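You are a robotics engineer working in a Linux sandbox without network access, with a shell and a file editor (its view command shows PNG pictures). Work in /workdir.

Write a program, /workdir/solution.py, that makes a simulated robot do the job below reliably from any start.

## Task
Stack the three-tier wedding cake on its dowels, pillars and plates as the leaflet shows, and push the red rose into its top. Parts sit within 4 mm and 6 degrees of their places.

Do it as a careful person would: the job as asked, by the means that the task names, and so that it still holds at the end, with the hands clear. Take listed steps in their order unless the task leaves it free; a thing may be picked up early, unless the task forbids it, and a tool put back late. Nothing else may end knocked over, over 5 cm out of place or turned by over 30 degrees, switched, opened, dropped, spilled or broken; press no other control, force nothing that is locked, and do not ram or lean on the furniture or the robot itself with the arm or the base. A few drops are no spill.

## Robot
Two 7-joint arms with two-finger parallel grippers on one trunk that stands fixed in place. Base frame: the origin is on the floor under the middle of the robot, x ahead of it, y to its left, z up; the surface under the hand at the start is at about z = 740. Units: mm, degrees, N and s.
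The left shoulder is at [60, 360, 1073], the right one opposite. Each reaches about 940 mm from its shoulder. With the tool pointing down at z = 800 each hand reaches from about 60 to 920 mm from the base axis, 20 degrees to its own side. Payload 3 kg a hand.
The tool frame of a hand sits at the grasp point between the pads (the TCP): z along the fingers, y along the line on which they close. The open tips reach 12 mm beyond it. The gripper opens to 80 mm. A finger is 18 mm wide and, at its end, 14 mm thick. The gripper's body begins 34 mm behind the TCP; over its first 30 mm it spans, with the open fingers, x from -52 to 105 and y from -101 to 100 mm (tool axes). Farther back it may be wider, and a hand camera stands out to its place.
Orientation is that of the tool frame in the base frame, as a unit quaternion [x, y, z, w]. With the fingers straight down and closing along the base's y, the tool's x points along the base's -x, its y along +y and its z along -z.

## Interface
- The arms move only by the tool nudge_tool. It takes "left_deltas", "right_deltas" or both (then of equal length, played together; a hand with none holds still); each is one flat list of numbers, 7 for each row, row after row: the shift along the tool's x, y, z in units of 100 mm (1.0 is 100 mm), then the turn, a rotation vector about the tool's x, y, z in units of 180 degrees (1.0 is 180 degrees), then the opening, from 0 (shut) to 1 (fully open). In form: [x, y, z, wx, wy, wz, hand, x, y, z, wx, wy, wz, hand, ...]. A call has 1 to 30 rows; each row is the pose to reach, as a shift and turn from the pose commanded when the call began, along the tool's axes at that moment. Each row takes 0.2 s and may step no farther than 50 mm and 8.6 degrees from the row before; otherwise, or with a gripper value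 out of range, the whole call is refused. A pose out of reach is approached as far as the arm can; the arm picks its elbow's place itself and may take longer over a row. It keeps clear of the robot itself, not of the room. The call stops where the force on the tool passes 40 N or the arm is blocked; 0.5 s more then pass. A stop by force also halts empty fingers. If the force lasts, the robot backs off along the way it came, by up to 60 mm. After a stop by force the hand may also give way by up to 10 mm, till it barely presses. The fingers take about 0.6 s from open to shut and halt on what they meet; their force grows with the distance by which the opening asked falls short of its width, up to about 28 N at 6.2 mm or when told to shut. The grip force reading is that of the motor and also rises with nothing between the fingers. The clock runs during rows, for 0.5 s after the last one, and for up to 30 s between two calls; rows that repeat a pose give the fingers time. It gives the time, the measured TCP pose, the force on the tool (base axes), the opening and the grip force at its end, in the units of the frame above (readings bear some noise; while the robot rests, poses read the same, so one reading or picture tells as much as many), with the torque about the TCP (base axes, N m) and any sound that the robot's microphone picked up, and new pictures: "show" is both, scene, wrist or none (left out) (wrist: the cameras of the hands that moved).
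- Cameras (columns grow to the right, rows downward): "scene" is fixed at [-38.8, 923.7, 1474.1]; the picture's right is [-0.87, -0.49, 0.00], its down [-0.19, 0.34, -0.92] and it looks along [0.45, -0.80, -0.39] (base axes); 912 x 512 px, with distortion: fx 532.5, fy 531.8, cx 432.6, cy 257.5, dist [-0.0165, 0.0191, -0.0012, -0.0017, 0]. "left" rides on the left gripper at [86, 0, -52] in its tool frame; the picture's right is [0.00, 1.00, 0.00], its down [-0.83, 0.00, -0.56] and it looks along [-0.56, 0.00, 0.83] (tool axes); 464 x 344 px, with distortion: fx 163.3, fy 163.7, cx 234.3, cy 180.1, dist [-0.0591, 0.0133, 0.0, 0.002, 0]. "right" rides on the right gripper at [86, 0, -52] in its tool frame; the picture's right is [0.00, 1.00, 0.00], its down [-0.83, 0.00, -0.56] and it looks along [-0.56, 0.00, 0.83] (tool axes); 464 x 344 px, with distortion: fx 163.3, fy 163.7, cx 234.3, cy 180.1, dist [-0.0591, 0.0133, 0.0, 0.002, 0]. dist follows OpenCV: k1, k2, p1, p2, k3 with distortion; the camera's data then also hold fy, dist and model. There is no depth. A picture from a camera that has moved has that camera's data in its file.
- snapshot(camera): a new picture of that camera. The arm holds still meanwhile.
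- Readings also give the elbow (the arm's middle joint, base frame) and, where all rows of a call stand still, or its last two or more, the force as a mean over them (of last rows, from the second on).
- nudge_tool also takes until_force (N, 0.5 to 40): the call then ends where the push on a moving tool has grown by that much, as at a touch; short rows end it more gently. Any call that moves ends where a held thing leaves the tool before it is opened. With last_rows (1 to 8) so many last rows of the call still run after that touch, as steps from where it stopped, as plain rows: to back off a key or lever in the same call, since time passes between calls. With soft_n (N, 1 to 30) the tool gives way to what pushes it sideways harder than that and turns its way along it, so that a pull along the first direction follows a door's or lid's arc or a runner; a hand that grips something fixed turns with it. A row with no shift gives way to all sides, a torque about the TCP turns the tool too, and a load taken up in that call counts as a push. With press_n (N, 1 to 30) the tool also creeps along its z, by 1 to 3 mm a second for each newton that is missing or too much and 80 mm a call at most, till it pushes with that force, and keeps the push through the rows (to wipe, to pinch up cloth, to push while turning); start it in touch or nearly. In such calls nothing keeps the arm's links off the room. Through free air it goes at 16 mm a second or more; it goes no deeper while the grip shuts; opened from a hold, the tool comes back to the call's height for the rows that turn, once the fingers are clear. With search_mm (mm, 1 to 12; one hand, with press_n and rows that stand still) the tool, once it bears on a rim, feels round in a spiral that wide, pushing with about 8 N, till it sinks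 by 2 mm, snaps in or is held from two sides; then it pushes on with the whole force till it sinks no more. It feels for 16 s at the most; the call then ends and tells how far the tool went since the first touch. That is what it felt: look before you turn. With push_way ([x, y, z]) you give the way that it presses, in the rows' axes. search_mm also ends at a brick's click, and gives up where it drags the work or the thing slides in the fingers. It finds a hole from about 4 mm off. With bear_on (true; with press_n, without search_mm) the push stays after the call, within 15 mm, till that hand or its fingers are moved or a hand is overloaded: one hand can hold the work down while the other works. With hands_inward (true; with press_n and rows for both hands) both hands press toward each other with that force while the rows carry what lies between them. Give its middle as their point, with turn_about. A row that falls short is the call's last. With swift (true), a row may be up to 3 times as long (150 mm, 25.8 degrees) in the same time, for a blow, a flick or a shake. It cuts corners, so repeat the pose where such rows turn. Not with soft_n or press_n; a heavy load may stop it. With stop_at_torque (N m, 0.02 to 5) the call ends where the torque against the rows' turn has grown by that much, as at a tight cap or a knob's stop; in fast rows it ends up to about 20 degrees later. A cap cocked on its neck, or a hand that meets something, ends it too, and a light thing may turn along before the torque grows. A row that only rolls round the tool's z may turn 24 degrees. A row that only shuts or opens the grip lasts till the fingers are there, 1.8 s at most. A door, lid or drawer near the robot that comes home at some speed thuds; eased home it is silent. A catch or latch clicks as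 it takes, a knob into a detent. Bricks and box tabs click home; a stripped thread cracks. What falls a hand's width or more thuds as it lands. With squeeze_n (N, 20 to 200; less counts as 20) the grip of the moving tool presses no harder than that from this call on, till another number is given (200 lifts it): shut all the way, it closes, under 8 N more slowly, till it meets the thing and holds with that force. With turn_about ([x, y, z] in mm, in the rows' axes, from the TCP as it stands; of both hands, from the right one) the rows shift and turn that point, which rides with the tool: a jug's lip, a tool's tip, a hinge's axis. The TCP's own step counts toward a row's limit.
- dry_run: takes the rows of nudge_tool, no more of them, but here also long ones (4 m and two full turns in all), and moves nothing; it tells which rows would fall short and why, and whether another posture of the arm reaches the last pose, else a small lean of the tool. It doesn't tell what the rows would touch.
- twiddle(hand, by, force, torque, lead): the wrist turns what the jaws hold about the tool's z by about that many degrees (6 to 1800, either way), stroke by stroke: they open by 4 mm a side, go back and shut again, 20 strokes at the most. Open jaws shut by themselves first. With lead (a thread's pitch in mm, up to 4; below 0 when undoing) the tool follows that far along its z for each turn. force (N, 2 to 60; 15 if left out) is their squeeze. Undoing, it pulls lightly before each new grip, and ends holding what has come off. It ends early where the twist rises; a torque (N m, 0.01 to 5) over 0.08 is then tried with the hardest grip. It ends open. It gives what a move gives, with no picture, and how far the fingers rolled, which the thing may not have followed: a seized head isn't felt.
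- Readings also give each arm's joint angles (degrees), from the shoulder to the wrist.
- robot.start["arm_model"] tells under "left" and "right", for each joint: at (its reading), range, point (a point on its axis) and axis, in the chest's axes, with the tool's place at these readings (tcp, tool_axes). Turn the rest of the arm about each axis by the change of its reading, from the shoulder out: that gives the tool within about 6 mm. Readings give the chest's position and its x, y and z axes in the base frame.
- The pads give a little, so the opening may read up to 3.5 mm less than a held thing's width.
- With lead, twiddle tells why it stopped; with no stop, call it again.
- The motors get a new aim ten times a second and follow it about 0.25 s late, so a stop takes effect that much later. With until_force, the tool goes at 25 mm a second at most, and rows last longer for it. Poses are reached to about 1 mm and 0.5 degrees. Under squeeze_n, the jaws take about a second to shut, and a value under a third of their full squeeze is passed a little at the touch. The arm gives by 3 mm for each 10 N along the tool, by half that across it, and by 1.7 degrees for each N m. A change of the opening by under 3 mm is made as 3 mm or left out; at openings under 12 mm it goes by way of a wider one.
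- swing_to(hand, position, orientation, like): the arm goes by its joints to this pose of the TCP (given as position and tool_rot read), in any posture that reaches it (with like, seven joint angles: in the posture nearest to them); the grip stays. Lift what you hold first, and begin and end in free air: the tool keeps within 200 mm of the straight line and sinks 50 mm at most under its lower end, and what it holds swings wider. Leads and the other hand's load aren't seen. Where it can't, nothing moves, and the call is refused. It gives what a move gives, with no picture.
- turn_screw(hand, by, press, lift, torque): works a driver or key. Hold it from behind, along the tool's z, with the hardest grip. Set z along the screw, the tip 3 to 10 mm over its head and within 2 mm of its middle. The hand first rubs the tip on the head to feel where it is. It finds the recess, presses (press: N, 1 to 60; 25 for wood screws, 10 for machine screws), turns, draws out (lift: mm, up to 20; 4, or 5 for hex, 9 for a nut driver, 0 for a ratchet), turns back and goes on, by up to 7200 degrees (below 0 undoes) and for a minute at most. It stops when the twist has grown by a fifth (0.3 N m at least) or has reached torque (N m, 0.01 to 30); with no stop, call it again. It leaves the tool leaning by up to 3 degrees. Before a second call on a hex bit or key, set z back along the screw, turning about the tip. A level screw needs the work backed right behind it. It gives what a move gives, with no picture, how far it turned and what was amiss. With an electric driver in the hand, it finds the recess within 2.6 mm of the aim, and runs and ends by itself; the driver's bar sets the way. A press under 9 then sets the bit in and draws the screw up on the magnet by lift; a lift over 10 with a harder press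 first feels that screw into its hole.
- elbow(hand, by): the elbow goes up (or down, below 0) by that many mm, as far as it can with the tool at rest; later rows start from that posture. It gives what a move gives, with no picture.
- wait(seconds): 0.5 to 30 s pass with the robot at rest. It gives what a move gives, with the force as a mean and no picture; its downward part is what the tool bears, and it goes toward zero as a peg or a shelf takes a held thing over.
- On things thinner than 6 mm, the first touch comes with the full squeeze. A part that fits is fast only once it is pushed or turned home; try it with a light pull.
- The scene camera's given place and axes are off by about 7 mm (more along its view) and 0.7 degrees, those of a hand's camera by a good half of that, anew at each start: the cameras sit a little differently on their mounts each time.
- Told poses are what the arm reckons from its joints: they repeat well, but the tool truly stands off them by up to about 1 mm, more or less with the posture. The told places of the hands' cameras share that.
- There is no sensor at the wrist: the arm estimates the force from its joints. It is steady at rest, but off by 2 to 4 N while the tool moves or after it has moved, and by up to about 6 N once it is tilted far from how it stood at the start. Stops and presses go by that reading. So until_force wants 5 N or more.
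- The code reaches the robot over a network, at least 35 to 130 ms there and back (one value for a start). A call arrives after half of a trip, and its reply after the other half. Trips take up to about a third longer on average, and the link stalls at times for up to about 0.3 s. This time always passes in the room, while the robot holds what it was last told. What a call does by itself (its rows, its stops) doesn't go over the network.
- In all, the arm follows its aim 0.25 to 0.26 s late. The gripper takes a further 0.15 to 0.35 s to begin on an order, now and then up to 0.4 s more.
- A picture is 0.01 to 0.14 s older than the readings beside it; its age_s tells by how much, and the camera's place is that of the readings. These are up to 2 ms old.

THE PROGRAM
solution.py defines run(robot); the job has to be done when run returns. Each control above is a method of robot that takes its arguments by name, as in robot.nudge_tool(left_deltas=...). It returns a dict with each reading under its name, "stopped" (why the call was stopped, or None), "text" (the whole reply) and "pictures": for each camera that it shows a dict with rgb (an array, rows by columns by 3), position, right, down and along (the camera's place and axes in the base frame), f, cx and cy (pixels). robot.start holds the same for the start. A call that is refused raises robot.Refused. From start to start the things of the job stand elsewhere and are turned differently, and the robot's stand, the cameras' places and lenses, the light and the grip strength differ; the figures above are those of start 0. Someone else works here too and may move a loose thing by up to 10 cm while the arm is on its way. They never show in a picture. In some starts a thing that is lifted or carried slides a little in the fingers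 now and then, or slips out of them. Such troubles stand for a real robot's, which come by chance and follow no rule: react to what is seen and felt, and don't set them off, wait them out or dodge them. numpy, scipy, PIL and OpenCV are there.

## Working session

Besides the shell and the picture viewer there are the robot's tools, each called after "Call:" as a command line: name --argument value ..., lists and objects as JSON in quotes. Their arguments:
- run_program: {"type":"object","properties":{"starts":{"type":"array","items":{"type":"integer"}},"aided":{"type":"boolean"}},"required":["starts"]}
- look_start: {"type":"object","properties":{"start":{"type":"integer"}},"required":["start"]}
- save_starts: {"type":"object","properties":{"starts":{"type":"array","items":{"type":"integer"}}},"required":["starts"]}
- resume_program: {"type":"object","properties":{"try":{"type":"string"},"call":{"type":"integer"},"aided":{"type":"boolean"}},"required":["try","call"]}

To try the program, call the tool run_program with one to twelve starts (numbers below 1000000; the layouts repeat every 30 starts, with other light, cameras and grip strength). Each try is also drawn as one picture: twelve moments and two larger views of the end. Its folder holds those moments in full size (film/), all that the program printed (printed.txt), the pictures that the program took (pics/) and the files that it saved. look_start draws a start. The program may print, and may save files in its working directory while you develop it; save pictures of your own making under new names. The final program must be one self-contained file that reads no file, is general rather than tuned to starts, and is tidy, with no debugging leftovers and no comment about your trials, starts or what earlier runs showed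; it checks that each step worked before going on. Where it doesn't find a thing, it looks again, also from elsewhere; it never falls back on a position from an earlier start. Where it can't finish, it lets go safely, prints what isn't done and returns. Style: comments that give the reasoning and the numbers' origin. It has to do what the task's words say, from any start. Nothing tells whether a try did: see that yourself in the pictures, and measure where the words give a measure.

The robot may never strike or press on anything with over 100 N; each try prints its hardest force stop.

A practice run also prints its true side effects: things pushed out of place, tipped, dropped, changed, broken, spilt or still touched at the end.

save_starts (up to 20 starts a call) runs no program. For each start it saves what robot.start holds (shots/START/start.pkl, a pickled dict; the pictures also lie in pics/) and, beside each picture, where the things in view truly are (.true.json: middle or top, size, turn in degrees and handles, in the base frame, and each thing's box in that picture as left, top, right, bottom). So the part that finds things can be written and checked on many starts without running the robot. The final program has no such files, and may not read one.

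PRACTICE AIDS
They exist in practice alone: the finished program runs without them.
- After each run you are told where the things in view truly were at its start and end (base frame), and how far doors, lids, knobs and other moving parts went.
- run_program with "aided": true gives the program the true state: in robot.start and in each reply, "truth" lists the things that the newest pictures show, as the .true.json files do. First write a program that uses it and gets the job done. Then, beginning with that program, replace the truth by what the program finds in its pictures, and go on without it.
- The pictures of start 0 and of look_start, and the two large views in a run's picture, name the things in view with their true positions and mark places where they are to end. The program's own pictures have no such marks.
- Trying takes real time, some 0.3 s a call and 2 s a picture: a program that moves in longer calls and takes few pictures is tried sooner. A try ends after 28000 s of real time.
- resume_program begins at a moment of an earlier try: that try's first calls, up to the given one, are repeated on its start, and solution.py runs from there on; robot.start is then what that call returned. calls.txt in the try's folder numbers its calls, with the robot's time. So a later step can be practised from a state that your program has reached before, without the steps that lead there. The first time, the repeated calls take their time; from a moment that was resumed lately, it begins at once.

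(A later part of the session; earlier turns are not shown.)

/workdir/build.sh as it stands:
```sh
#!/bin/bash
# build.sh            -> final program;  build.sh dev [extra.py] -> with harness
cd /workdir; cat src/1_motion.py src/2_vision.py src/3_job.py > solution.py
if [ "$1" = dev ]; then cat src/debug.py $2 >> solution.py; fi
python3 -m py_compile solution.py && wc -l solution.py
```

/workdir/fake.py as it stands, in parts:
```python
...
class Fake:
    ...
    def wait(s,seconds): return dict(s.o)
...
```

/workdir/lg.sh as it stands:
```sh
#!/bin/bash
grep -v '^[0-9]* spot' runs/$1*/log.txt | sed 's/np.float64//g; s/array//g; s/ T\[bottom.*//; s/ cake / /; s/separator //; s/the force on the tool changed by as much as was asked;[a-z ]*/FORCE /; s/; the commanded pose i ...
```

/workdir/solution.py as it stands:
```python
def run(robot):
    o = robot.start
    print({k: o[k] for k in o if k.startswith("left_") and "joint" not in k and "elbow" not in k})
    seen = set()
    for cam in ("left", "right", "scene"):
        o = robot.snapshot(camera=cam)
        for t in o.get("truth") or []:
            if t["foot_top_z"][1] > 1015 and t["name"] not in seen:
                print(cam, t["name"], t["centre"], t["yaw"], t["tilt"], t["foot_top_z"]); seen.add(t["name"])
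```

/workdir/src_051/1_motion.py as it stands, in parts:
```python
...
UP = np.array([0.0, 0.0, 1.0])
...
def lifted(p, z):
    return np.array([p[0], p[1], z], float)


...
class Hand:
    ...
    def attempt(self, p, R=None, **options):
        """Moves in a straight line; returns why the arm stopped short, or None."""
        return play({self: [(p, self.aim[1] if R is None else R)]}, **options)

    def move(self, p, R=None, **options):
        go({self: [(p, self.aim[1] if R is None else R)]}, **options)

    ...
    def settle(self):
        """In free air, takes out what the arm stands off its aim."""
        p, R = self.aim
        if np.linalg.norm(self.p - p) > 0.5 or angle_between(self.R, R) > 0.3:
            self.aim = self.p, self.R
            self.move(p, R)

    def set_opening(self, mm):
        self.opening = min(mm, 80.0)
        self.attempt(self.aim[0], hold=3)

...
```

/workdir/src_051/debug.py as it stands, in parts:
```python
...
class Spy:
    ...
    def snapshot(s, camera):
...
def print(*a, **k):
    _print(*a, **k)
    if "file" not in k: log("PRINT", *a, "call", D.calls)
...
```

View /workdir/runs/051_start109/film.png

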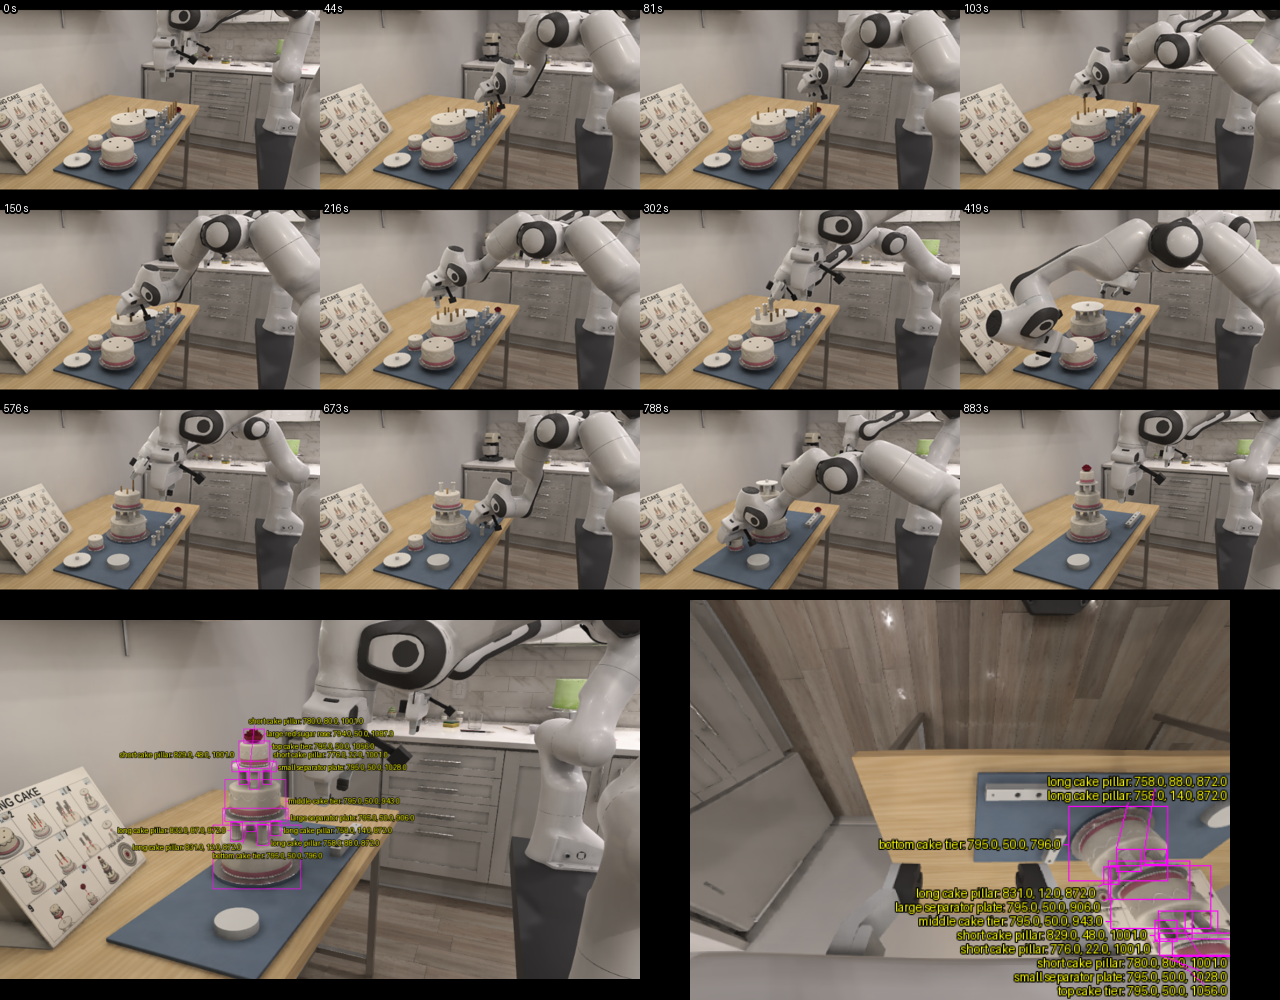

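```bash
cd /workdir && python - <<'E'
L=[l.split() for l in open('runs/051_start109/calls.txt')]
M=[l.split() for l in open('runs/051_start111/calls.txt')]
def show(L,a,b): print(' '.join("%s:%s"%(L[i][0], 'S' if L[i][3]=='snapshot' else 'W' if L[i][3]=='wait' else round(float(L[i][1])-float(L[i-1][1]),1)) for i in range(a,b)))
show(L,528,600)
print()
show(L,295,350); print(); show(M,293,348)
E
./build.sh dev
```

```text
529:0.7 530:1.4 531:1.5 532:S 533:3.0 534:3.5 535:S 536:2.4 537:S 538:1.2 539:0.9 540:S 541:2.4 542:1.6 543:1.1 544:1.2 545:1.1 546:1.5 547:2.2 548:2.2 549:0.9 550:1.4 551:1.7 552:2.7 553:S 554:2.5 555:S 556:1.2 557:0.9 558:S 559:2.4 560:1.5 561:1.3 562:1.1 563:1.2 564:1.3 565:3.9 566:S 567:0.8 568:1.4 569:1.3 570:1.4 571:1.3 572:1.4 573:1.3 574:1.4 575:1.3 576:1.4 577:1.3 578:1.0 579:0.9 580:1.0 581:1.4 582:1.3 583:1.3 584:1.4 585:1.0 586:0.9 587:1.0 588:1.3 589:1.3 590:1.4 591:1.4 592:1.3 593:1.4 594:0.7 595:1.6 596:1.7 597:S 598:3.6 599:2.8 600:S

296:4.3 297:1.3 298:1.5 299:2.0 300:S 301:1.6 302:1.6 303:1.7 304:1.8 305:S 306:2.3 307:2.1 308:4.7 309:1.6 310:1.4 311:1.3 312:1.4 313:1.3 314:1.8 315:1.5 316:1.4 317:1.3 318:1.4 319:1.5 320:2.0 321:1.5 322:1.4 323:S 324:S 325:2.4 326:1.4 327:1.3 328:3.6 329:2.2 330:1.3 331:1.4 332:3.0 333:4.1 334:S 335:1.0 336:0.9 337:S 338:2.0 339:1.5 340:1.4 341:3.4 342:S 343:1.0 344:0.9 345:1.4 346:1.3 347:1.4 348:1.3 349:1.4 350:1.3

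294:1.4 295:2.0 296:S 297:1.6 298:1.5 299:1.8 300:1.8 301:S 302:2.2 303:2.2 304:4.8 305:1.5 306:1.4 307:1.4 308:1.3 309:1.4 310:1.8 311:1.6 312:1.3 313:1.4 314:1.4 315:1.5 316:2.0 317:1.6 318:1.4 319:S 320:S 321:2.2 322:1.4 323:1.4 324:3.6 325:2.0 326:1.3 327:1.4 328:3.0 329:4.0 330:S 331:1.0 332:1.0 333:S 334:2.0 335:1.6 336:1.3 337:3.5 338:1.0 339:S 340:1.0 341:1.4 342:1.4 343:1.3 344:1.4 345:1.4 346:1.3 347:1.4 348:1.4
1398 solution.py
```

Call:
run_program --starts '[109]' --aided true

```text
start 109: the program ran to its end; ended at 894 s after 636 calls; force stops 0; side effects: none; picture: runs/057_start109/film.png
truly, at the start (base frame, mm): bottom cake tier middle [795.0, 50.0, 796.0], turned -90.0 degrees; long cake dowel middle [630.0, -115.0, 814.0], turned -90.0 degrees; long cake pillar middle [697.0, -115.0, 780.0], turned -90.0 degrees; long cake dowel middle [630.0, -163.0, 814.0], turned -90.0 degrees; long cake pillar middle [697.0, -177.0, 780.0], turned -90.0 degrees; long cake dowel middle [630.0, -211.0, 814.0], turned -90.0 degrees; long cake pillar middle [697.0, -239.0, 780.0], turned -90.0 degrees; long cake dowel middle [630.0, -259.0, 814.0], turned -90.0 degrees; long cake pillar middle [697.0, -301.0, 780.0], turned -90.0 degrees; large separator plate middle [830.0, -255.0, 765.0], turned -90.0 degrees; middle cake tier middle [700.0, 320.0, 808.0], turned -90.0 degrees; short cake dowel middle [780.0, -115.0, 797.0], turned -90.0 degrees; short cake pillar middle [630.0, 110.0, 772.0], turned -90.0 degrees; short cake dowel middle [830.0, -115.0, 797.0], turned -90.0 degrees; short cake pillar middle [630.0, 50.0, 772.0], turned -90.0 degrees; short cake dowel middle [880.0, -115.0, 797.0], turned -90.0 degrees
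truly, at the end (base frame, mm): bottom cake tier middle [795.0, 50.0, 796.0], turned -90.0 degrees; long cake pillar middle [832.0, 14.0, 872.0], turned -90.0 degrees; long cake pillar middle [832.0, 88.0, 872.0], turned -76.0 degrees; long cake pillar middle [758.0, 14.0, 872.0], turned -74.0 degrees; long cake pillar middle [758.0, 88.0, 872.0], turned -84.0 degrees; large separator plate middle [795.0, 52.0, 906.0], turned -90.0 degrees; middle cake tier middle [796.0, 51.0, 943.0], turned -90.0 degrees; short cake pillar middle [829.0, 50.0, 1001.0], turned -94.0 degrees; short cake pillar middle [778.0, 21.0, 1001.0], turned -81.0 degrees; short cake pillar middle [778.0, 80.0, 1001.0], turned -82.0 degrees; small separator plate middle [796.0, 50.0, 1028.0], turned -90.0 degrees; top cake tier middle [796.0, 51.0, 1056.0], turned -89.0 degrees; large red sugar rose middle [796.0, 50.0, 1087.0], turned -68.0 degrees
Done: survey of the table
Done: long dowels
Done: long pillars
Done: large plate
Done: middle tier
Done: short dowels
Done: short pillars
Done: small plate
Setback: stopped in row 4 (left hand): the held thing left the tool; the commanded pose is now the measured one
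Setback: stopped in row 4 (left hand): the held thing left the tool; the commanded pose is now the measured one
Done: top tier
Done: rose
```

```bash
cd /workdir && ./lg.sh 057 | tail -62; grep "top tier" runs/057*/lags.txt; python - <<'E'
L=[l.split() for l in open('runs/051_start109/calls.txt')]
def show(L,a,b): print(' '.join("\n%s:S"%L[i][0] if L[i][3]=='snapshot' else 'W' if L[i][3]=='wait' else str(round(float(L[i][1])-float(L[i-1][1]),1)) for i in range(a,b)))
show(L,20,535)
E
```

```text
641   v75 pick [628.   51.  795.9] d [-1.   1.1  0. ] fit 0.74 T[short pillar [630.  50.] y-90 t0 z[750. 795.]]
646   picked gap 20.5 F 29.3 q [ 27  37   3 123   4  -9  -6]
650   carried [ 779.2   21.  1060.9] gap 20.5 F 30.6 q [30 32 -5 85  1 33  3]
650     held short pillar off [0.8 0.  0.1] tilt 1
650   v76 measure_tier [794.9  50.6 979.2] d [-0.5  0.  -1. ] fit 0.97 T[middle tier [796.  51.] y-90 t0 z[907. 979.]]
672   v77 shows [792.9  50.7 980.1] d [-2.   0.1  0. ] fit 1.00 T[middle tier [796.  51.] y-90 t0 z[907. 979.]]
672   v77 measure_tier [794.7  50.1 979.2] d [-0.2 -0.5 -1. ] fit 0.99 T[middle tier [796.  51.] y-90 t0 z[907. 979.]]
672 plan short pillar [630.   -9.  795.9] left lean 30 yaws -30 -22 call 475
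678   v79 inspect [628.6 -10.3 795.9] d [-1.4 -1.3  0. ] fit 0.87 
680   v80 pick [627.3  -8.7 795.9] d [-1.4  1.7  0. ] fit 0.80 
685   picked gap 20.5 F 30.2 q [ 35  40  -4 116 -12  -5  15]
689   carried [ 777.9   79.  1061. ] gap 20.5 F 30.2 q [20 27  1 93  0 30 -1]
689   v81 measure_tier [794.6  50.8 979.2] d [-0.   0.7 -1. ] fit 0.72 T[middle tier [796.  51.] y-90 t0 z[907. 979.]]
711   v82 shows [792.8  50.9 980.1] d [-1.8  0.1  0. ] fit 1.00 T[middle tier [796.  51.] y-90 t0 z[907. 979.]]
711   v82 measure_tier [794.1  50.5 979.3] d [-0.5 -0.3 -0.8] fit 0.99 T[middle tier [796.  51.] y-90 t0 z[907. 979.]]
711 PRINT Done: short pillars call 505
711 plan small plate [858.  372.  780.9] left lean 30 yaws -22 -22 call 505
716   v84 inspect [858.8 374.5 780.9] d [0.8 2.5 0. ] fit 0.81 
718   v85 pick [858.8 375.1 780.9] d [0.  0.6 0. ] fit 0.62 
723   picked gap 12.7 F 30.3 q [-13  56  15  82   9  16 -38]
728   carried [ 794.2   50.3 1074.9] gap 12.7 F 29.8 q [16 32  9 84 -8 34  5]
732   v86 pegs 0.0 fit 0.72 
750   v87 shows [ 794.    50.  1044.1] d [-0.1 -0.1  0. ] fit 0.76 T[short pillar [778.  21.] y-80 t0 z[ 979. 1024.]]
750 PRINT Done: small plate call 534
750 plan top tier [864.  240.  806.4] left lean 25 yaws -15 -15 call 534
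759   v89 inspect [864.  239.8 806.4] d [ 0.  -0.2  0. ] fit 0.85 
761   v90 pick [862.  240.2 806.4] d [-2.   0.3  0. ] fit 0.58 
770   stop ['go', 'move'] row 4 (left hand): the held thing left the tool  [-0.1, -1.4, -0.8] [-1.8, 1.5, 0.3]
770 PRINT Setback: row 4 (left hand): the held thing left the tool measured one call 548
773   stop ['lower'] row 5 (left hand): FORCE [1.0, -0.5, 1.6] [-1.2, 1.4, 1.3]
775   stop ['lower'] row 3 (left hand): FORCE [1.1, -1.0, 1.7] [-1.4, 1.3, 1.2]
775   lower stopped at [864.1 239.2 818.3] goal 790.4
778   grip was 17.0
778 plan top tier [864.  239.8 806.4] left lean 25 yaws -15 -15 call 553
783   v92 inspect [865.2 240.2 806.4] d [1.2 0.3 0. ] fit 0.86 
784   v93 pick [862.7 240.5 806.4] d [-2.5  0.3  0. ] fit 0.58 
793   stop ['go', 'move'] row 4 (left hand): the held thing left the tool  [1.3, -2.0, 0.4] [0.0, 2.3, -0.1]
793 PRINT Setback: row 4 (left hand): the held thing left the tool measured one call 565
795   SOUND ['go', 'travel'] thud
798   stop ['lower'] row 6 (left hand): FORCE [2.0, 0.5, 0.2] [0.3, 1.7, 0.9]
799   stop ['lower'] row 3 (left hand): FORCE [1.2, -0.7, 0.9] [0.2, 2.0, 0.8]
799   lower stopped at [865.2 240.  818. ] goal 790.4
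802   grip was 17.0
802 plan top tier [865.2 240.2 806.4] left lean 25 yaws -15 -15 call 571
807   v95 inspect [864.9 243.5 806.4] d [-0.4  3.3  0. ] fit 0.84 
808   v96 pick [862.4 244.2 806.4] d [-2.5  0.7  0. ] fit 0.59 
813   stop ['set_opening'] row 3 (left hand): the held thing left the tool  [0.6, -0.5, 1.2] [-0.2, 1.9, 0.2]
816   picked gap 61.5 F 1.8 q [ 4 58  6 76 -2 22 -7]
821   carried [ 794.4   50.6 1100.8] gap 61.6 F 1.6 q [19 33  6 76 -9 47 13]
841   v98 shows [ 793.    50.  1085.6] d [-1.1 -0.1  0. ] fit 1.00 
841 PRINT Done: top tier call 602
841 plan rose [ 633.  -315.   813.9] right lean 35 yaws 8 30 call 602
849   v100 inspect [ 631.8 -313.4  813.9] d [-1.2  1.6  0. ] fit 0.99 
852   v101 pick [ 631.1 -312.5  813.9] d [-0.7  0.9  0. ] fit 0.84 
857   picked gap 43.9 F 30.1 q [  28   29  -16  120  133    4 -123]
864   carried [ 794.7   50.7 1152.7] gap 43.9 F 29.6 q [35 38 -9 65  8 43 -4]
866   v103 sight_stem [ 794.    50.5 1086.3] d [-0.1  0.4  0.7] fit 0.53 
866   v103 sight_stem [ 793.    48.4 1163.7] d [-1.7 -2.4  0. ] fit 0.78 
866   rose entry [ 795.7   52.8 1085.6]
887   v104 shows [ 794.7   49.6 1118.6] d [ 0.6 -0.9  0. ] fit 0.96 
887 PRINT Done: rose call 634
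894 end cpu 31 calls 636 pics 104
top tier left [-0.5  0.1 -0.3 -0.3 -0.1 -0.2 -0.  -0.2  0.4  0.7  0.6]

21:S 7.9 4.2 
24:S 1.0 0.9 
27:S 2.0 1.5 1.4 3.4 0.9 
33:S 1.0 0.9 1.4 1.3 1.4 1.3 1.4 1.3 1.3 1.4 1.3 1.4 1.4 3.1 1.6 1.5 
50:S 3.9 
52:S 1.0 0.9 
55:S 1.9 1.6 1.3 3.3 0.9 
61:S 1.0 0.9 1.4 1.3 1.4 1.3 1.4 1.3 1.4 1.3 1.4 1.3 1.4 3.1 1.6 1.6 
78:S 3.4 
80:S 1.0 0.9 
83:S 2.0 1.5 1.3 3.7 1.0 
89:S 1.0 0.9 1.4 1.3 1.4 1.3 1.4 1.3 1.4 1.3 1.4 1.3 1.4 3.1 1.4 1.5 
106:S 3.4 3.2 
109:S 1.0 0.9 
112:S 2.0 1.5 1.4 3.4 0.9 
118:S 1.0 0.9 1.4 1.3 1.4 1.3 1.4 1.3 1.4 1.3 1.4 1.3 1.4 3.1 1.4 1.5 
135:S 4.5 4.4 
138:S 2.0 
140:S 1.0 1.0 
143:S 2.2 1.6 1.3 3.7 0.9 
149:S 1.0 0.9 1.4 1.3 1.4 1.3 1.4 1.3 1.4 1.3 1.4 1.3 1.4 1.9 1.4 1.5 
166:S 3.9 3.3 
169:S 2.0 
171:S 1.0 0.9 
174:S 2.2 1.5 1.4 3.2 1.0 
180:S 1.0 1.0 1.3 1.4 1.3 1.4 1.3 1.4 1.3 1.4 1.3 1.4 1.3 2.0 1.5 1.6 
197:S 3.7 
199:S 2.0 
201:S 1.1 0.9 
204:S 2.3 1.3 1.4 4.0 1.0 
210:S 1.0 1.0 1.3 1.4 1.3 1.4 1.3 1.4 1.3 1.4 1.3 1.4 1.3 2.0 1.5 1.6 
227:S 4.0 
229:S 2.0 
231:S 1.0 1.0 
234:S 2.2 1.6 1.3 3.5 1.0 
240:S 1.0 1.0 1.3 1.4 1.3 1.5 1.4 1.3 1.4 1.3 1.4 1.3 1.4 1.9 2.0 1.5 
257:S 2.8 
259:S 2.0 
261:S 1.2 1.0 
264:S 1.6 1.6 1.3 3.7 0.9 3.2 
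271:S 1.1 0.8 0.9 1.4 1.3 1.4 1.3 1.4 1.3 1.4 1.3 1.4 0.7 1.6 1.7 
287:S 3.6 3.4 1.4 1.3 2.8 
293:S 2.7 
295:S 4.3 1.3 1.5 2.0 
300:S 1.6 1.6 1.7 1.8 
305:S 2.3 2.1 4.7 1.6 1.4 1.3 1.4 1.3 1.8 1.5 1.4 1.3 1.4 1.5 2.0 1.5 1.4 
323:S 
324:S 2.4 1.4 1.3 3.6 2.2 1.3 1.4 3.0 4.1 
334:S 1.0 0.9 
337:S 2.0 1.5 1.4 3.4 
342:S 1.0 0.9 1.4 1.3 1.4 1.3 1.4 1.3 1.4 1.3 1.4 1.3 1.4 2.4 1.3 1.6 
359:S 3.4 
361:S 1.0 0.9 
364:S 2.0 1.5 1.4 3.7 0.9 
370:S 1.0 1.3 1.4 1.3 1.4 1.3 1.4 1.3 1.4 1.3 1.4 1.4 2.3 1.6 1.5 
386:S 3.6 
388:S 1.4 0.9 
391:S 2.0 1.5 1.4 3.4 
396:S 1.0 1.0 1.3 1.4 1.3 1.4 1.3 1.4 1.3 1.4 1.3 1.4 1.3 2.4 1.5 1.6 
413:S 4.3 3.1 
416:S 2.0 
418:S 1.0 1.0 
421:S 2.2 1.7 1.4 3.7 0.9 
427:S 1.1 1.4 1.4 1.3 1.3 1.4 1.3 1.4 1.4 1.3 1.3 1.4 1.3 1.6 1.5 
443:S 3.8 
445:S 2.0 
447:S 1.0 
449:S 2.1 1.4 1.4 3.4 1.0 
455:S 1.0 1.0 1.3 1.4 1.3 1.4 1.3 1.4 1.3 1.4 1.3 1.4 1.3 1.4 1.5 1.6 
472:S 3.7 
474:S 2.0 
476:S 1.0 1.0 
479:S 2.2 1.5 1.4 3.5 0.9 
485:S 1.0 0.9 1.4 1.3 1.4 1.3 1.4 1.3 1.4 1.3 1.4 1.3 1.4 1.3 1.6 1.5 
502:S 3.0 
504:S 2.0 
506:S 1.2 0.9 
509:S 1.6 1.4 1.4 4.5 0.9 3.6 
516:S 1.1 0.8 1.0 1.3 1.3 1.4 1.3 1.4 1.3 1.4 1.3 1.4 0.7 1.4 1.5 
532:S 3.0 3.5 
535:S
```

```bash
cd /workdir && cat > solution.py <<'E'
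def run(robot):
    o = robot.start
    print(o.get("stopped"), {k: o[k] for k in o if k.startswith("left_") and "joint" not in k and "elbow" not in k and "rot" not in k})
    for t in robot.snapshot(camera="left").get("truth") or []:
        if "top" in t["name"]: print(t["name"], t["centre"], t["yaw"], t["tilt"], t["foot_top_z"])
E
```

```text
(no output)
```

Call:
resume_program --try "051_start109" --call 546 --aided true

```text
start 109: the program ran to its end; ended at 764 s after 1 calls; force stops 0; side effects: none; picture: runs/058_start109/film.png
truly, at the start (base frame, mm): bottom cake tier middle [795.0, 50.0, 796.0], turned -90.0 degrees; long cake dowel middle [630.0, -115.0, 814.0], turned -90.0 degrees; long cake pillar middle [697.0, -115.0, 780.0], turned -90.0 degrees; long cake dowel middle [630.0, -163.0, 814.0], turned -90.0 degrees; long cake pillar middle [697.0, -177.0, 780.0], turned -90.0 degrees; long cake dowel middle [630.0, -211.0, 814.0], turned -90.0 degrees; long cake pillar middle [697.0, -239.0, 780.0], turned -90.0 degrees; long cake dowel middle [630.0, -259.0, 814.0], turned -90.0 degrees; long cake pillar middle [697.0, -301.0, 780.0], turned -90.0 degrees; large separator plate middle [830.0, -255.0, 765.0], turned -90.0 degrees; middle cake tier middle [700.0, 320.0, 808.0], turned -90.0 degrees; short cake dowel middle [780.0, -115.0, 797.0], turned -90.0 degrees; short cake pillar middle [630.0, 110.0, 772.0], turned -90.0 degrees; short cake dowel middle [830.0, -115.0, 797.0], turned -90.0 degrees; short cake pillar middle [630.0, 50.0, 772.0], turned -90.0 degrees; short cake dowel middle [880.0, -115.0, 797.0], turned -90.0 degrees
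truly, at the end (base frame, mm): bottom cake tier middle [795.0, 50.0, 796.0], turned -90.0 degrees; long cake pillar middle [831.0, 12.0, 872.0], turned -90.0 degrees; long cake pillar middle [832.0, 87.0, 872.0], turned -76.0 degrees; long cake pillar middle [758.0, 14.0, 872.0], turned -69.0 degrees; long cake pillar middle [758.0, 88.0, 872.0], turned -75.0 degrees; large separator plate middle [795.0, 50.0, 906.0], turned -91.0 degrees; middle cake tier middle [795.0, 50.0, 943.0], turned -92.0 degrees; short cake pillar middle [830.0, 48.0, 1001.0], turned -90.0 degrees; short cake pillar middle [777.0, 21.0, 1001.0], turned -82.0 degrees; short cake pillar middle [779.0, 80.0, 1001.0], turned -81.0 degrees; small separator plate middle [795.0, 50.0, 1028.0], turned -92.0 degrees; top cake tier middle [865.0, 240.0, 806.0], turned -90.0 degrees; large red sugar rose middle [631.0, -314.0, 783.0], turned -90.0 degrees; wedding cake board middle [755.0, 50.0, 758.0], turned -90.0 degrees; wedding cake leaflet middle [1143.0, 334.0, 873.0], turned -74.0 degrees
stopped in row 4 (left hand): the held thing left the tool; the commanded pose is now the measured one {'left_position': [863.9, 239.9, 820.0], 'left_contact_force': [1.3, -1.2, -0.9], 'left_moment': [0.06, 0.39, -0.28], 'left_finger_gap': 58.2, 'left_grasp_force': 19.9}
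```

Call:
resume_program --try "051_start109" --call 549 --aided true

```text
start 109: the program ran to its end; ended at 770 s after 1 calls; force stops 1, the hardest at 40 N; side effects: top tier is still touched; picture: runs/059_start109/film.png
truly, at the start (base frame, mm): bottom cake tier middle [795.0, 50.0, 796.0], turned -90.0 degrees; long cake dowel middle [630.0, -115.0, 814.0], turned -90.0 degrees; long cake pillar middle [697.0, -115.0, 780.0], turned -90.0 degrees; long cake dowel middle [630.0, -163.0, 814.0], turned -90.0 degrees; long cake pillar middle [697.0, -177.0, 780.0], turned -90.0 degrees; long cake dowel middle [630.0, -211.0, 814.0], turned -90.0 degrees; long cake pillar middle [697.0, -239.0, 780.0], turned -90.0 degrees; long cake dowel middle [630.0, -259.0, 814.0], turned -90.0 degrees; long cake pillar middle [697.0, -301.0, 780.0], turned -90.0 degrees; large separator plate middle [830.0, -255.0, 765.0], turned -90.0 degrees; middle cake tier middle [700.0, 320.0, 808.0], turned -90.0 degrees; short cake dowel middle [780.0, -115.0, 797.0], turned -90.0 degrees; short cake pillar middle [630.0, 110.0, 772.0], turned -90.0 degrees; short cake dowel middle [830.0, -115.0, 797.0], turned -90.0 degrees; short cake pillar middle [630.0, 50.0, 772.0], turned -90.0 degrees; short cake dowel middle [880.0, -115.0, 797.0], turned -90.0 degrees
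truly, at the end (base frame, mm): bottom cake tier middle [795.0, 50.0, 796.0], turned -90.0 degrees; long cake pillar middle [831.0, 12.0, 872.0], turned -90.0 degrees; long cake pillar middle [832.0, 87.0, 872.0], turned -76.0 degrees; long cake pillar middle [758.0, 14.0, 872.0], turned -69.0 degrees; long cake pillar middle [758.0, 88.0, 872.0], turned -75.0 degrees; large separator plate middle [795.0, 50.0, 906.0], turned -91.0 degrees; middle cake tier middle [795.0, 50.0, 943.0], turned -92.0 degrees; short cake pillar middle [830.0, 48.0, 1001.0], turned -90.0 degrees; short cake pillar middle [777.0, 21.0, 1001.0], turned -82.0 degrees; short cake pillar middle [779.0, 80.0, 1001.0], turned -81.0 degrees; small separator plate middle [795.0, 50.0, 1028.0], turned -92.0 degrees; top cake tier middle [866.0, 240.0, 775.0], turned -90.0 degrees; large red sugar rose middle [631.0, -314.0, 783.0], turned -90.0 degrees; wedding cake board middle [755.0, 50.0, 758.0], turned -90.0 degrees; wedding cake leaflet middle [1143.0, 334.0, 873.0], turned -74.0 degrees
stopped in row 2 (left hand): the force on the tool changed by as much as was asked; the commanded pose now lies on the row's line, as far along as the tool got {'left_position': [864.6, 240.0, 816.1], 'left_contact_force': [0.4, -2.4, 3.1], 'left_moment': [0.28, 0.1, -0.12], 'left_finger_gap': 61.4, 'left_grasp_force': 0.0}
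top cake tier [866.0, 240.0, 775.0] -90.0 0 [747.0, 802.0]
```

```bash
cd /workdir && cat > solution.py <<'E'
def run(robot):
    def show(o):
        print(o["clock"], o.get("stopped"), o["left_position"], o["left_contact_force"], o["left_finger_gap"], o["left_grasp_force"], [o[k] for k in o if "sound" in k],
              [(t["centre"], t["tilt"]) for t in robot.snapshot(camera="left").get("truth") or [] if "top" in t["name"]])
    show(robot.start)
    for i in range(6): show(robot.wait(seconds=0.5))
E
```

```text
(no output)
```

Call:
resume_program --try "051_start109" --call 546 --aided true

```text
start 109: the program ran to its end; ended at 771 s after 13 calls; force stops 0; side effects: none; picture: runs/060_start109/film.png
truly, at the start (base frame, mm): bottom cake tier middle [795.0, 50.0, 796.0], turned -90.0 degrees; long cake dowel middle [630.0, -115.0, 814.0], turned -90.0 degrees; long cake pillar middle [697.0, -115.0, 780.0], turned -90.0 degrees; long cake dowel middle [630.0, -163.0, 814.0], turned -90.0 degrees; long cake pillar middle [697.0, -177.0, 780.0], turned -90.0 degrees; long cake dowel middle [630.0, -211.0, 814.0], turned -90.0 degrees; long cake pillar middle [697.0, -239.0, 780.0], turned -90.0 degrees; long cake dowel middle [630.0, -259.0, 814.0], turned -90.0 degrees; long cake pillar middle [697.0, -301.0, 780.0], turned -90.0 degrees; large separator plate middle [830.0, -255.0, 765.0], turned -90.0 degrees; middle cake tier middle [700.0, 320.0, 808.0], turned -90.0 degrees; short cake dowel middle [780.0, -115.0, 797.0], turned -90.0 degrees; short cake pillar middle [630.0, 110.0, 772.0], turned -90.0 degrees; short cake dowel middle [830.0, -115.0, 797.0], turned -90.0 degrees; short cake pillar middle [630.0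, 50.0, 772.0], turned -90.0 degrees; short cake dowel middle [880.0, -115.0, 797.0], turned -90.0 degrees
truly, at the end (base frame, mm): bottom cake tier middle [795.0, 50.0, 796.0], turned -90.0 degrees; long cake pillar middle [831.0, 12.0, 872.0], turned -90.0 degrees; long cake pillar middle [832.0, 87.0, 872.0], turned -76.0 degrees; long cake pillar middle [758.0, 14.0, 872.0], turned -69.0 degrees; long cake pillar middle [758.0, 88.0, 872.0], turned -75.0 degrees; large separator plate middle [795.0, 50.0, 906.0], turned -91.0 degrees; middle cake tier middle [795.0, 50.0, 943.0], turned -92.0 degrees; short cake pillar middle [830.0, 48.0, 1001.0], turned -90.0 degrees; short cake pillar middle [777.0, 21.0, 1001.0], turned -82.0 degrees; short cake pillar middle [779.0, 80.0, 1001.0], turned -81.0 degrees; small separator plate middle [795.0, 50.0, 1028.0], turned -92.0 degrees; top cake tier middle [865.0, 240.0, 777.0], turned -90.0 degrees; large red sugar rose middle [631.0, -314.0, 783.0], turned -90.0 degrees; wedding cake board middle [755.0, 50.0, 758.0], turned -90.0 degrees; wedding cake leaflet middle [1143.0, 334.0, 873.0], turned -74.0 degrees
764.3 stopped in row 4 (left hand): the held thing left the tool; the commanded pose is now the measured one [863.9, 239.9, 820.0] [1.3, -1.2, -0.9] 58.2 19.9 [] [([865.0, 240.0, 806.0], 0)]
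765.4 None [863.9, 239.9, 820.1] [1.5, -1.1, 0.8] 61.4 0.0 [] [([865.0, 240.0, 777.0], 0)]
766.5 None [863.9, 239.9, 819.9] [1.5, -1.3, 0.6] 61.4 0.0 [] [([865.0, 240.0, 777.0], 0)]
767.6 None [863.9, 239.9, 820.0] [1.3, -1.2, 0.7] 61.4 0.1 [] [([865.0, 240.0, 777.0], 0)]
768.7 None [863.9, 239.9, 820.0] [1.4, -1.3, 0.8] 61.4 0.0 [] [([865.0, 240.0, 777.0], 0)]
769.8 None [863.9, 239.9, 820.0] [1.3, -1.2, 0.8] 61.4 0.1 [] [([865.0, 240.0, 777.0], 0)]
770.9 None [863.9, 239.9, 820.0] [1.4, -1.4, 0.7] 61.4 0.0 [] [([865.0, 240.0, 777.0], 0)]
```

Call:
resume_program --try "051_start109" --call 548 --aided true

```text
start 109: the program ran to its end; ended at 775 s after 13 calls; force stops 1, the hardest at 40 N; side effects: top tier is still touched; picture: runs/061_start109/film.png
truly, at the start (base frame, mm): bottom cake tier middle [795.0, 50.0, 796.0], turned -90.0 degrees; long cake dowel middle [630.0, -115.0, 814.0], turned -90.0 degrees; long cake pillar middle [697.0, -115.0, 780.0], turned -90.0 degrees; long cake dowel middle [630.0, -163.0, 814.0], turned -90.0 degrees; long cake pillar middle [697.0, -177.0, 780.0], turned -90.0 degrees; long cake dowel middle [630.0, -211.0, 814.0], turned -90.0 degrees; long cake pillar middle [697.0, -239.0, 780.0], turned -90.0 degrees; long cake dowel middle [630.0, -259.0, 814.0], turned -90.0 degrees; long cake pillar middle [697.0, -301.0, 780.0], turned -90.0 degrees; large separator plate middle [830.0, -255.0, 765.0], turned -90.0 degrees; middle cake tier middle [700.0, 320.0, 808.0], turned -90.0 degrees; short cake dowel middle [780.0, -115.0, 797.0], turned -90.0 degrees; short cake pillar middle [630.0, 110.0, 772.0], turned -90.0 degrees; short cake dowel middle [830.0, -115.0, 797.0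], turned -90.0 degrees; short cake pillar middle [630.0, 50.0, 772.0], turned -90.0 degrees; short cake dowel middle [880.0, -115.0, 797.0], turned -90.0 degrees
truly, at the end (base frame, mm): bottom cake tier middle [795.0, 50.0, 796.0], turned -90.0 degrees; long cake pillar middle [831.0, 12.0, 872.0], turned -90.0 degrees; long cake pillar middle [832.0, 87.0, 872.0], turned -76.0 degrees; long cake pillar middle [758.0, 14.0, 872.0], turned -69.0 degrees; long cake pillar middle [758.0, 88.0, 872.0], turned -75.0 degrees; large separator plate middle [795.0, 50.0, 906.0], turned -91.0 degrees; middle cake tier middle [795.0, 50.0, 943.0], turned -92.0 degrees; short cake pillar middle [830.0, 48.0, 1001.0], turned -90.0 degrees; short cake pillar middle [777.0, 21.0, 1001.0], turned -82.0 degrees; short cake pillar middle [779.0, 80.0, 1001.0], turned -81.0 degrees; small separator plate middle [795.0, 50.0, 1028.0], turned -92.0 degrees; top cake tier middle [866.0, 240.0, 774.0], turned -90.0 degrees; large red sugar rose middle [631.0, -314.0, 783.0], turned -90.0 degrees; wedding cake board middle [755.0, 50.0, 758.0], turned -90.0 degrees; wedding cake leaflet middle [1143.0, 334.0, 873.0], turned -74.0 degrees
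768.7 stopped in row 9 (left hand): the force on the tool passed its limit at 40 N (the readings are from after the stop); the commanded pose is now the measured one [864.8, 240.0, 815.4] [-0.4, -2.2, 3.9] 61.4 0.0 [] [([866.0, 240.0, 774.0], 0)]
769.8 None [864.6, 240.1, 815.4] [-1.2, -2.7, 7.0] 61.4 0.0 [] [([866.0, 240.0, 774.0], 0)]
770.9 None [864.5, 240.1, 815.5] [-0.8, -2.4, 3.7] 61.4 0.1 [] [([866.0, 240.0, 774.0], 0)]
771.9 None [864.4, 240.1, 815.5] [-6.8, -0.3, 10.7] 61.4 0.1 [] [([866.0, 240.0, 774.0], 0)]
773.0 None [864.5, 240.1, 815.5] [-0.6, -0.4, 6.2] 61.4 0.1 [] [([866.0, 240.0, 774.0], 0)]
774.1 None [864.4, 240.1, 815.5] [1.0, -1.7, 3.3] 61.4 0.0 [] [([866.0, 240.0, 774.0], 0)]
775.2 None [864.4, 240.1, 815.5] [-2.1, -1.2, 7.4] 61.4 0.0 [] [([866.0, 240.0, 774.0], 0)]
```

```bash
cd /workdir && cat > e_top.py <<'E'

def run(robot):
    np.set_printoptions(suppress=True, precision=1, linewidth=200)
    h = Hand(robot, "left"); h.opening = 61.0
    def truth():
        return [(t["name"][:5], t["centre"][:2], t["foot_top_z"][0], t["yaw"], t["tilt"]) for t in robot.snapshot(camera="left").get("truth") or [] if "top" in t["name"] or "small" in t["name"]]
    home = h.p.copy()
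    for off in OFFS:
        h.move(home + [*off, -12]); h.settle()
        out = []
        for i in range(6):
            st = h.attempt(h.aim[0] - 3 * UP, step=1.5, hold=2)
            o = robot.wait(seconds=0.5)
            out.append("%.0f:%.1f/%.1f" % (1099.5 - 18 - h.aim[0][2], h.p[2] - h.aim[0][2], o["left_contact_force"][2]) + ("!" if st else ""))
            if h.p[2] - h.aim[0][2] > 3 or st: break
        print(off, " ".join(out), "xy", h.p[:2] - h.aim[0][:2], truth())
        h.move(lifted(h.aim[0], home[2]), step=5)
        print("   up", truth())
E
(cat src/1_motion.py; echo 'OFFS=[(5,0),(0,4),(-3,0),(0,-3),(2,0),(0,0)]'; cat e_top.py) > solution.py
```

```text
(no output)
```

Call:
resume_program --try "051_start106" --call 562 --aided true

```text
start 106: the program ran to its end; ended at 917 s after 100 calls; force stops 0; side effects: top tier is still touched; picture: runs/062_start106/film.png
truly, at the start (base frame, mm): bottom cake tier middle [795.0, 50.0, 796.0], turned -90.0 degrees; long cake dowel middle [630.0, -115.0, 814.0], turned -90.0 degrees; long cake pillar middle [697.0, -115.0, 780.0], turned -90.0 degrees; long cake dowel middle [630.0, -163.0, 814.0], turned -90.0 degrees; long cake pillar middle [697.0, -177.0, 780.0], turned -90.0 degrees; long cake dowel middle [630.0, -211.0, 814.0], turned -90.0 degrees; long cake pillar middle [697.0, -239.0, 780.0], turned -90.0 degrees; long cake dowel middle [630.0, -259.0, 814.0], turned -90.0 degrees; long cake pillar middle [697.0, -301.0, 780.0], turned -90.0 degrees; large separator plate middle [830.0, -255.0, 765.0], turned -90.0 degrees; middle cake tier middle [700.0, 320.0, 808.0], turned -90.0 degrees; short cake dowel middle [780.0, -115.0, 797.0], turned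 -90.0 degrees; short cake pillar middle [630.0, 110.0, 772.0], turned -90.0 degrees; short cake dowel middle [830.0, -115.0, 797.0], turned -90.0 degrees; short cake pillar middle [630.0, 50.0, 772.0], turned -90.0 degrees; short cake dowel middle [880.0, -115.0, 797.0], turned -90.0 degrees
truly, at the end (base frame, mm): bottom cake tier middle [795.0, 50.0, 796.0], turned -90.0 degrees; long cake pillar middle [832.0, 14.0, 872.0], turned -90.0 degrees; long cake pillar middle [832.0, 88.0, 872.0], turned -75.0 degrees; long cake pillar middle [758.0, 14.0, 872.0], turned -68.0 degrees; long cake pillar middle [758.0, 88.0, 872.0], turned -91.0 degrees; large separator plate middle [795.0, 51.0, 906.0], turned -90.0 degrees; middle cake tier middle [795.0, 51.0, 943.0], turned -89.0 degrees; short cake pillar middle [829.0, 51.0, 1001.0], turned -91.0 degrees; short cake pillar middle [778.0, 20.0, 1001.0], turned -86.0 degrees; short cake pillar middle [778.0, 79.0, 1001.0], turned -84.0 degrees; small separator plate middle [794.0, 49.0, 1028.0], turned -89.0 degrees; top cake tier middle [794.0, 49.0, 1096.0], turned -84.0 degrees; large red sugar rose middle [631.0, -314.0, 783.0], turned -90.0 degrees; wedding cake board middle [755.0, 50.0, 758.0], turned -90.0 degrees
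(5, 0) -2:1.0/-0.6 0:1.2/-1.4 4:1.0/-1.8 6:0.9/-1.4 10:2.1/0.0 12:3.0/1.3 xy [-0.6  0. ] [('small', [795.0, 50.0], 1013.0, -89.0, 0), ('top c', [798.0, 49.0], 1031.0, -90.0, 6)]
   up [('small', [796.0, 49.0], 1040.0, -87.0, 1), ('top c', [799.0, 49.0], 1059.0, -90.0, 6)]
(0, 4) -2:0.6/-1.8 0:0.9/-1.5 4:2.1/1.3 6:2.6/3.0 10:3.0/2.4 12:3.8/1.7 xy [-0.8 -0.5] [('small', [793.0, 55.0], 1007.0, -81.0, 9), ('top c', [793.0, 53.0], 1038.0, -89.0, 2)]
   up [('small', [793.0, 54.0], 1039.0, -84.0, 5), ('top c', [793.0, 53.0], 1065.0, -89.0, 2)]
(-3, 0) -2:0.4/-2.0 0:0.3/-1.8 4:0.6/-1.3 6:1.9/1.6 10:2.3/1.7 12:2.3/3.4 xy [-0.4  0.4] [('small', [789.0, 51.0], 1006.0, -79.0, 10), ('top c', [790.0, 49.0], 1039.0, -88.0, 2)]
   up [('small', [790.0, 51.0], 1038.0, -84.0, 7), ('top c', [791.0, 50.0], 1066.0, -88.0, 2)]
(0, -3) -2:0.1/-2.1 0:0.1/-1.9 4:0.0/-2.4 6:0.7/-0.1 10:1.8/1.6 12:1.4/1.5 xy [0.3 0.2] [('small', [793.0, 45.0], 1011.0, -82.0, 9), ('top c', [795.0, 46.0], 1040.0, -85.0, 1)]
   up [('small', [796.0, 47.0], 1011.0, -83.0, 10), ('top c', [795.0, 46.0], 1068.0, -84.0, 0)]
(2, 0) -2:0.0/-1.9 0:-0.3/-1.7 4:-0.5/-1.7 6:-0.4/-1.1 10:-0.6/-1.1 12:-0.2/-1.1 xy [-0.5 -0.1] [('small', [795.0, 50.0], 1013.0, -90.0, 0), ('top c', [796.0, 49.0], 1038.0, -84.0, 0)]
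   up [('small', [795.0, 50.0], 1013.0, -89.0, 0), ('top c', [796.0, 49.0], 1068.0, -84.0, 0)]
(0, 0) -2:-0.3/-2.5 0:-0.5/-1.5 4:-0.4/-1.0 6:-0.3/-1.3 10:-0.5/-0.4 12:-0.7/-0.3 xy [-0.1  0.1] [('small', [795.0, 50.0], 1013.0, -89.0, 0), ('top c', [794.0, 49.0], 1038.0, -84.0, 0)]
   up [('small', [794.0, 49.0], 1013.0, -89.0, 0), ('top c', [794.0, 49.0], 1068.0, -84.0, 0)]
```

```bash
cd /workdir && cat > e_top2.py <<'E'

def run(robot):
    np.set_printoptions(suppress=True, precision=1, linewidth=200)
    h = Hand(robot, "left"); h.opening = 61.0
    def truth():
        return [(t["name"][:5], t["centre"][:2], t["foot_top_z"][0], t["yaw"], t["tilt"]) for t in robot.snapshot(camera="left").get("truth") or [] if "top" in t["name"] or "small" in t["name"]]
    home = h.p.copy()
    h.move(home + [*OFF, 0]); h.settle()
    st = h.attempt(lifted(h.aim[0], 1085.6 - 17 + 1), step=5, until_force=7)
    print(OFF, st, h.p - h.aim[0], robot.wait(seconds=0.5)["left_contact_force"], truth())
    h.set_opening(76); h.attempt(h.aim[0] + 84 * UP, step=20)
    print("released", truth())
    h.set_opening(0); st = h.attempt(lifted(h.aim[0], 1085.6 + 15.5), step=5, until_force=7)
    print("pressed", st, robot.wait(seconds=0.5)["left_contact_force"])
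    h.attempt(h.aim[0] + 60 * UP, step=20)
    print("after", truth())
E
(cat src/1_motion.py; echo 'OFF=(5,0)'; cat e_top2.py) > solution.py
```

```text
(no output)
```

Call:
resume_program --try "051_start106" --call 562 --aided true

```text
start 106: the program ran to its end; ended at 821 s after 13 calls; force stops 0; side effects: none; picture: runs/063_start106/film.png
truly, at the start (base frame, mm): bottom cake tier middle [795.0, 50.0, 796.0], turned -90.0 degrees; long cake dowel middle [630.0, -115.0, 814.0], turned -90.0 degrees; long cake pillar middle [697.0, -115.0, 780.0], turned -90.0 degrees; long cake dowel middle [630.0, -163.0, 814.0], turned -90.0 degrees; long cake pillar middle [697.0, -177.0, 780.0], turned -90.0 degrees; long cake dowel middle [630.0, -211.0, 814.0], turned -90.0 degrees; long cake pillar middle [697.0, -239.0, 780.0], turned -90.0 degrees; long cake dowel middle [630.0, -259.0, 814.0], turned -90.0 degrees; long cake pillar middle [697.0, -301.0, 780.0], turned -90.0 degrees; large separator plate middle [830.0, -255.0, 765.0], turned -90.0 degrees; middle cake tier middle [700.0, 320.0, 808.0], turned -90.0 degrees; short cake dowel middle [780.0, -115.0, 797.0], turned -90.0 degrees; short cake pillar middle [630.0, 110.0, 772.0], turned -90.0 degrees; short cake dowel middle [830.0, -115.0, 797.0], turned -90.0 degrees; short cake pillar middle [630.0, 50.0, 772.0], turned -90.0 degrees; short cake dowel middle [880.0, -115.0, 797.0], turned -90.0 degrees
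truly, at the end (base frame, mm): bottom cake tier middle [795.0, 50.0, 796.0], turned -90.0 degrees; long cake pillar middle [832.0, 14.0, 872.0], turned -90.0 degrees; long cake pillar middle [832.0, 88.0, 872.0], turned -75.0 degrees; long cake pillar middle [759.0, 14.0, 872.0], turned -68.0 degrees; long cake pillar middle [758.0, 88.0, 872.0], turned -91.0 degrees; large separator plate middle [795.0, 51.0, 906.0], turned -90.0 degrees; middle cake tier middle [795.0, 50.0, 943.0], turned -89.0 degrees; short cake pillar middle [829.0, 51.0, 1001.0], turned -89.0 degrees; short cake pillar middle [778.0, 20.0, 1001.0], turned -81.0 degrees; short cake pillar middle [777.0, 79.0, 1001.0], turned -83.0 degrees; small separator plate middle [794.0, 50.0, 1028.0], turned -89.0 degrees; top cake tier middle [795.0, 50.0, 1056.0], turned -91.0 degrees; large red sugar rose middle [631.0, -314.0, 783.0], turned -90.0 degrees; wedding cake board middle [755.0, 50.0, 758.0], turned -90.0 degrees
(5, 0) None [0.7 0.1 1.9] [1.1, -0.6, 1.7] [('small', [796.0, 50.0], 1013.0, -89.0, 0), ('top c', [799.0, 49.0], 1031.0, -91.0, 6)]
released [('small', [794.0, 50.0], 1013.0, -89.0, 0), ('top c', [795.0, 50.0], 1029.0, -91.0, 0)]
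pressed None [0.8, 0.6, -1.2]
after [('small', [794.0, 50.0], 1013.0, -89.0, 0), ('top c', [795.0, 50.0], 1029.0, -91.0, 0)]
```

```bash
cd /workdir && (cat src/1_motion.py; echo 'OFF=(-2.5,3)'; cat e_top2.py) > solution.py
```

```text
(no output)
```

Call:
resume_program --try "051_start106" --call 562 --aided true

```text
start 106: the program ran to its end; ended at 820 s after 12 calls; force stops 0; side effects: none; picture: runs/064_start106/film.png
truly, at the start (base frame, mm): bottom cake tier middle [795.0, 50.0, 796.0], turned -90.0 degrees; long cake dowel middle [630.0, -115.0, 814.0], turned -90.0 degrees; long cake pillar middle [697.0, -115.0, 780.0], turned -90.0 degrees; long cake dowel middle [630.0, -163.0, 814.0], turned -90.0 degrees; long cake pillar middle [697.0, -177.0, 780.0], turned -90.0 degrees; long cake dowel middle [630.0, -211.0, 814.0], turned -90.0 degrees; long cake pillar middle [697.0, -239.0, 780.0], turned -90.0 degrees; long cake dowel middle [630.0, -259.0, 814.0], turned -90.0 degrees; long cake pillar middle [697.0, -301.0, 780.0], turned -90.0 degrees; large separator plate middle [830.0, -255.0, 765.0], turned -90.0 degrees; middle cake tier middle [700.0, 320.0, 808.0], turned -90.0 degrees; short cake dowel middle [780.0, -115.0, 797.0], turned -90.0 degrees; short cake pillar middle [630.0, 110.0, 772.0], turned -90.0 degrees; short cake dowel middle [830.0, -115.0, 797.0], turned -90.0 degrees; short cake pillar middle [630.0, 50.0, 772.0], turned -90.0 degrees; short cake dowel middle [880.0, -115.0, 797.0], turned -90.0 degrees
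truly, at the end (base frame, mm): bottom cake tier middle [795.0, 50.0, 796.0], turned -90.0 degrees; long cake pillar middle [832.0, 14.0, 872.0], turned -90.0 degrees; long cake pillar middle [832.0, 88.0, 872.0], turned -75.0 degrees; long cake pillar middle [759.0, 14.0, 872.0], turned -68.0 degrees; long cake pillar middle [758.0, 88.0, 872.0], turned -91.0 degrees; large separator plate middle [795.0, 51.0, 906.0], turned -90.0 degrees; middle cake tier middle [795.0, 50.0, 943.0], turned -89.0 degrees; short cake pillar middle [829.0, 51.0, 1001.0], turned -90.0 degrees; short cake pillar middle [779.0, 20.0, 1001.0], turned -81.0 degrees; short cake pillar middle [777.0, 79.0, 1001.0], turned -83.0 degrees; small separator plate middle [795.0, 50.0, 1028.0], turned -89.0 degrees; top cake tier middle [795.0, 50.0, 1056.0], turned -92.0 degrees; large red sugar rose middle [631.0, -314.0, 783.0], turned -90.0 degrees; wedding cake board middle [755.0, 50.0, 758.0], turned -90.0 degrees
(-2.5, 3) None [-0.4  0.   2.2] [-0.3, -1.6, 2.6] [('small', [794.0, 51.0], 1013.0, -89.0, 0), ('top c', [792.0, 52.0], 1032.0, -92.0, 5)]
released [('small', [795.0, 50.0], 1013.0, -89.0, 0), ('top c', [795.0, 50.0], 1029.0, -92.0, 0)]
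pressed None [0.4, 0.4, -0.1]
after [('small', [795.0, 50.0], 1013.0, -89.0, 0), ('top c', [795.0, 50.0], 1029.0, -92.0, 0)]
```

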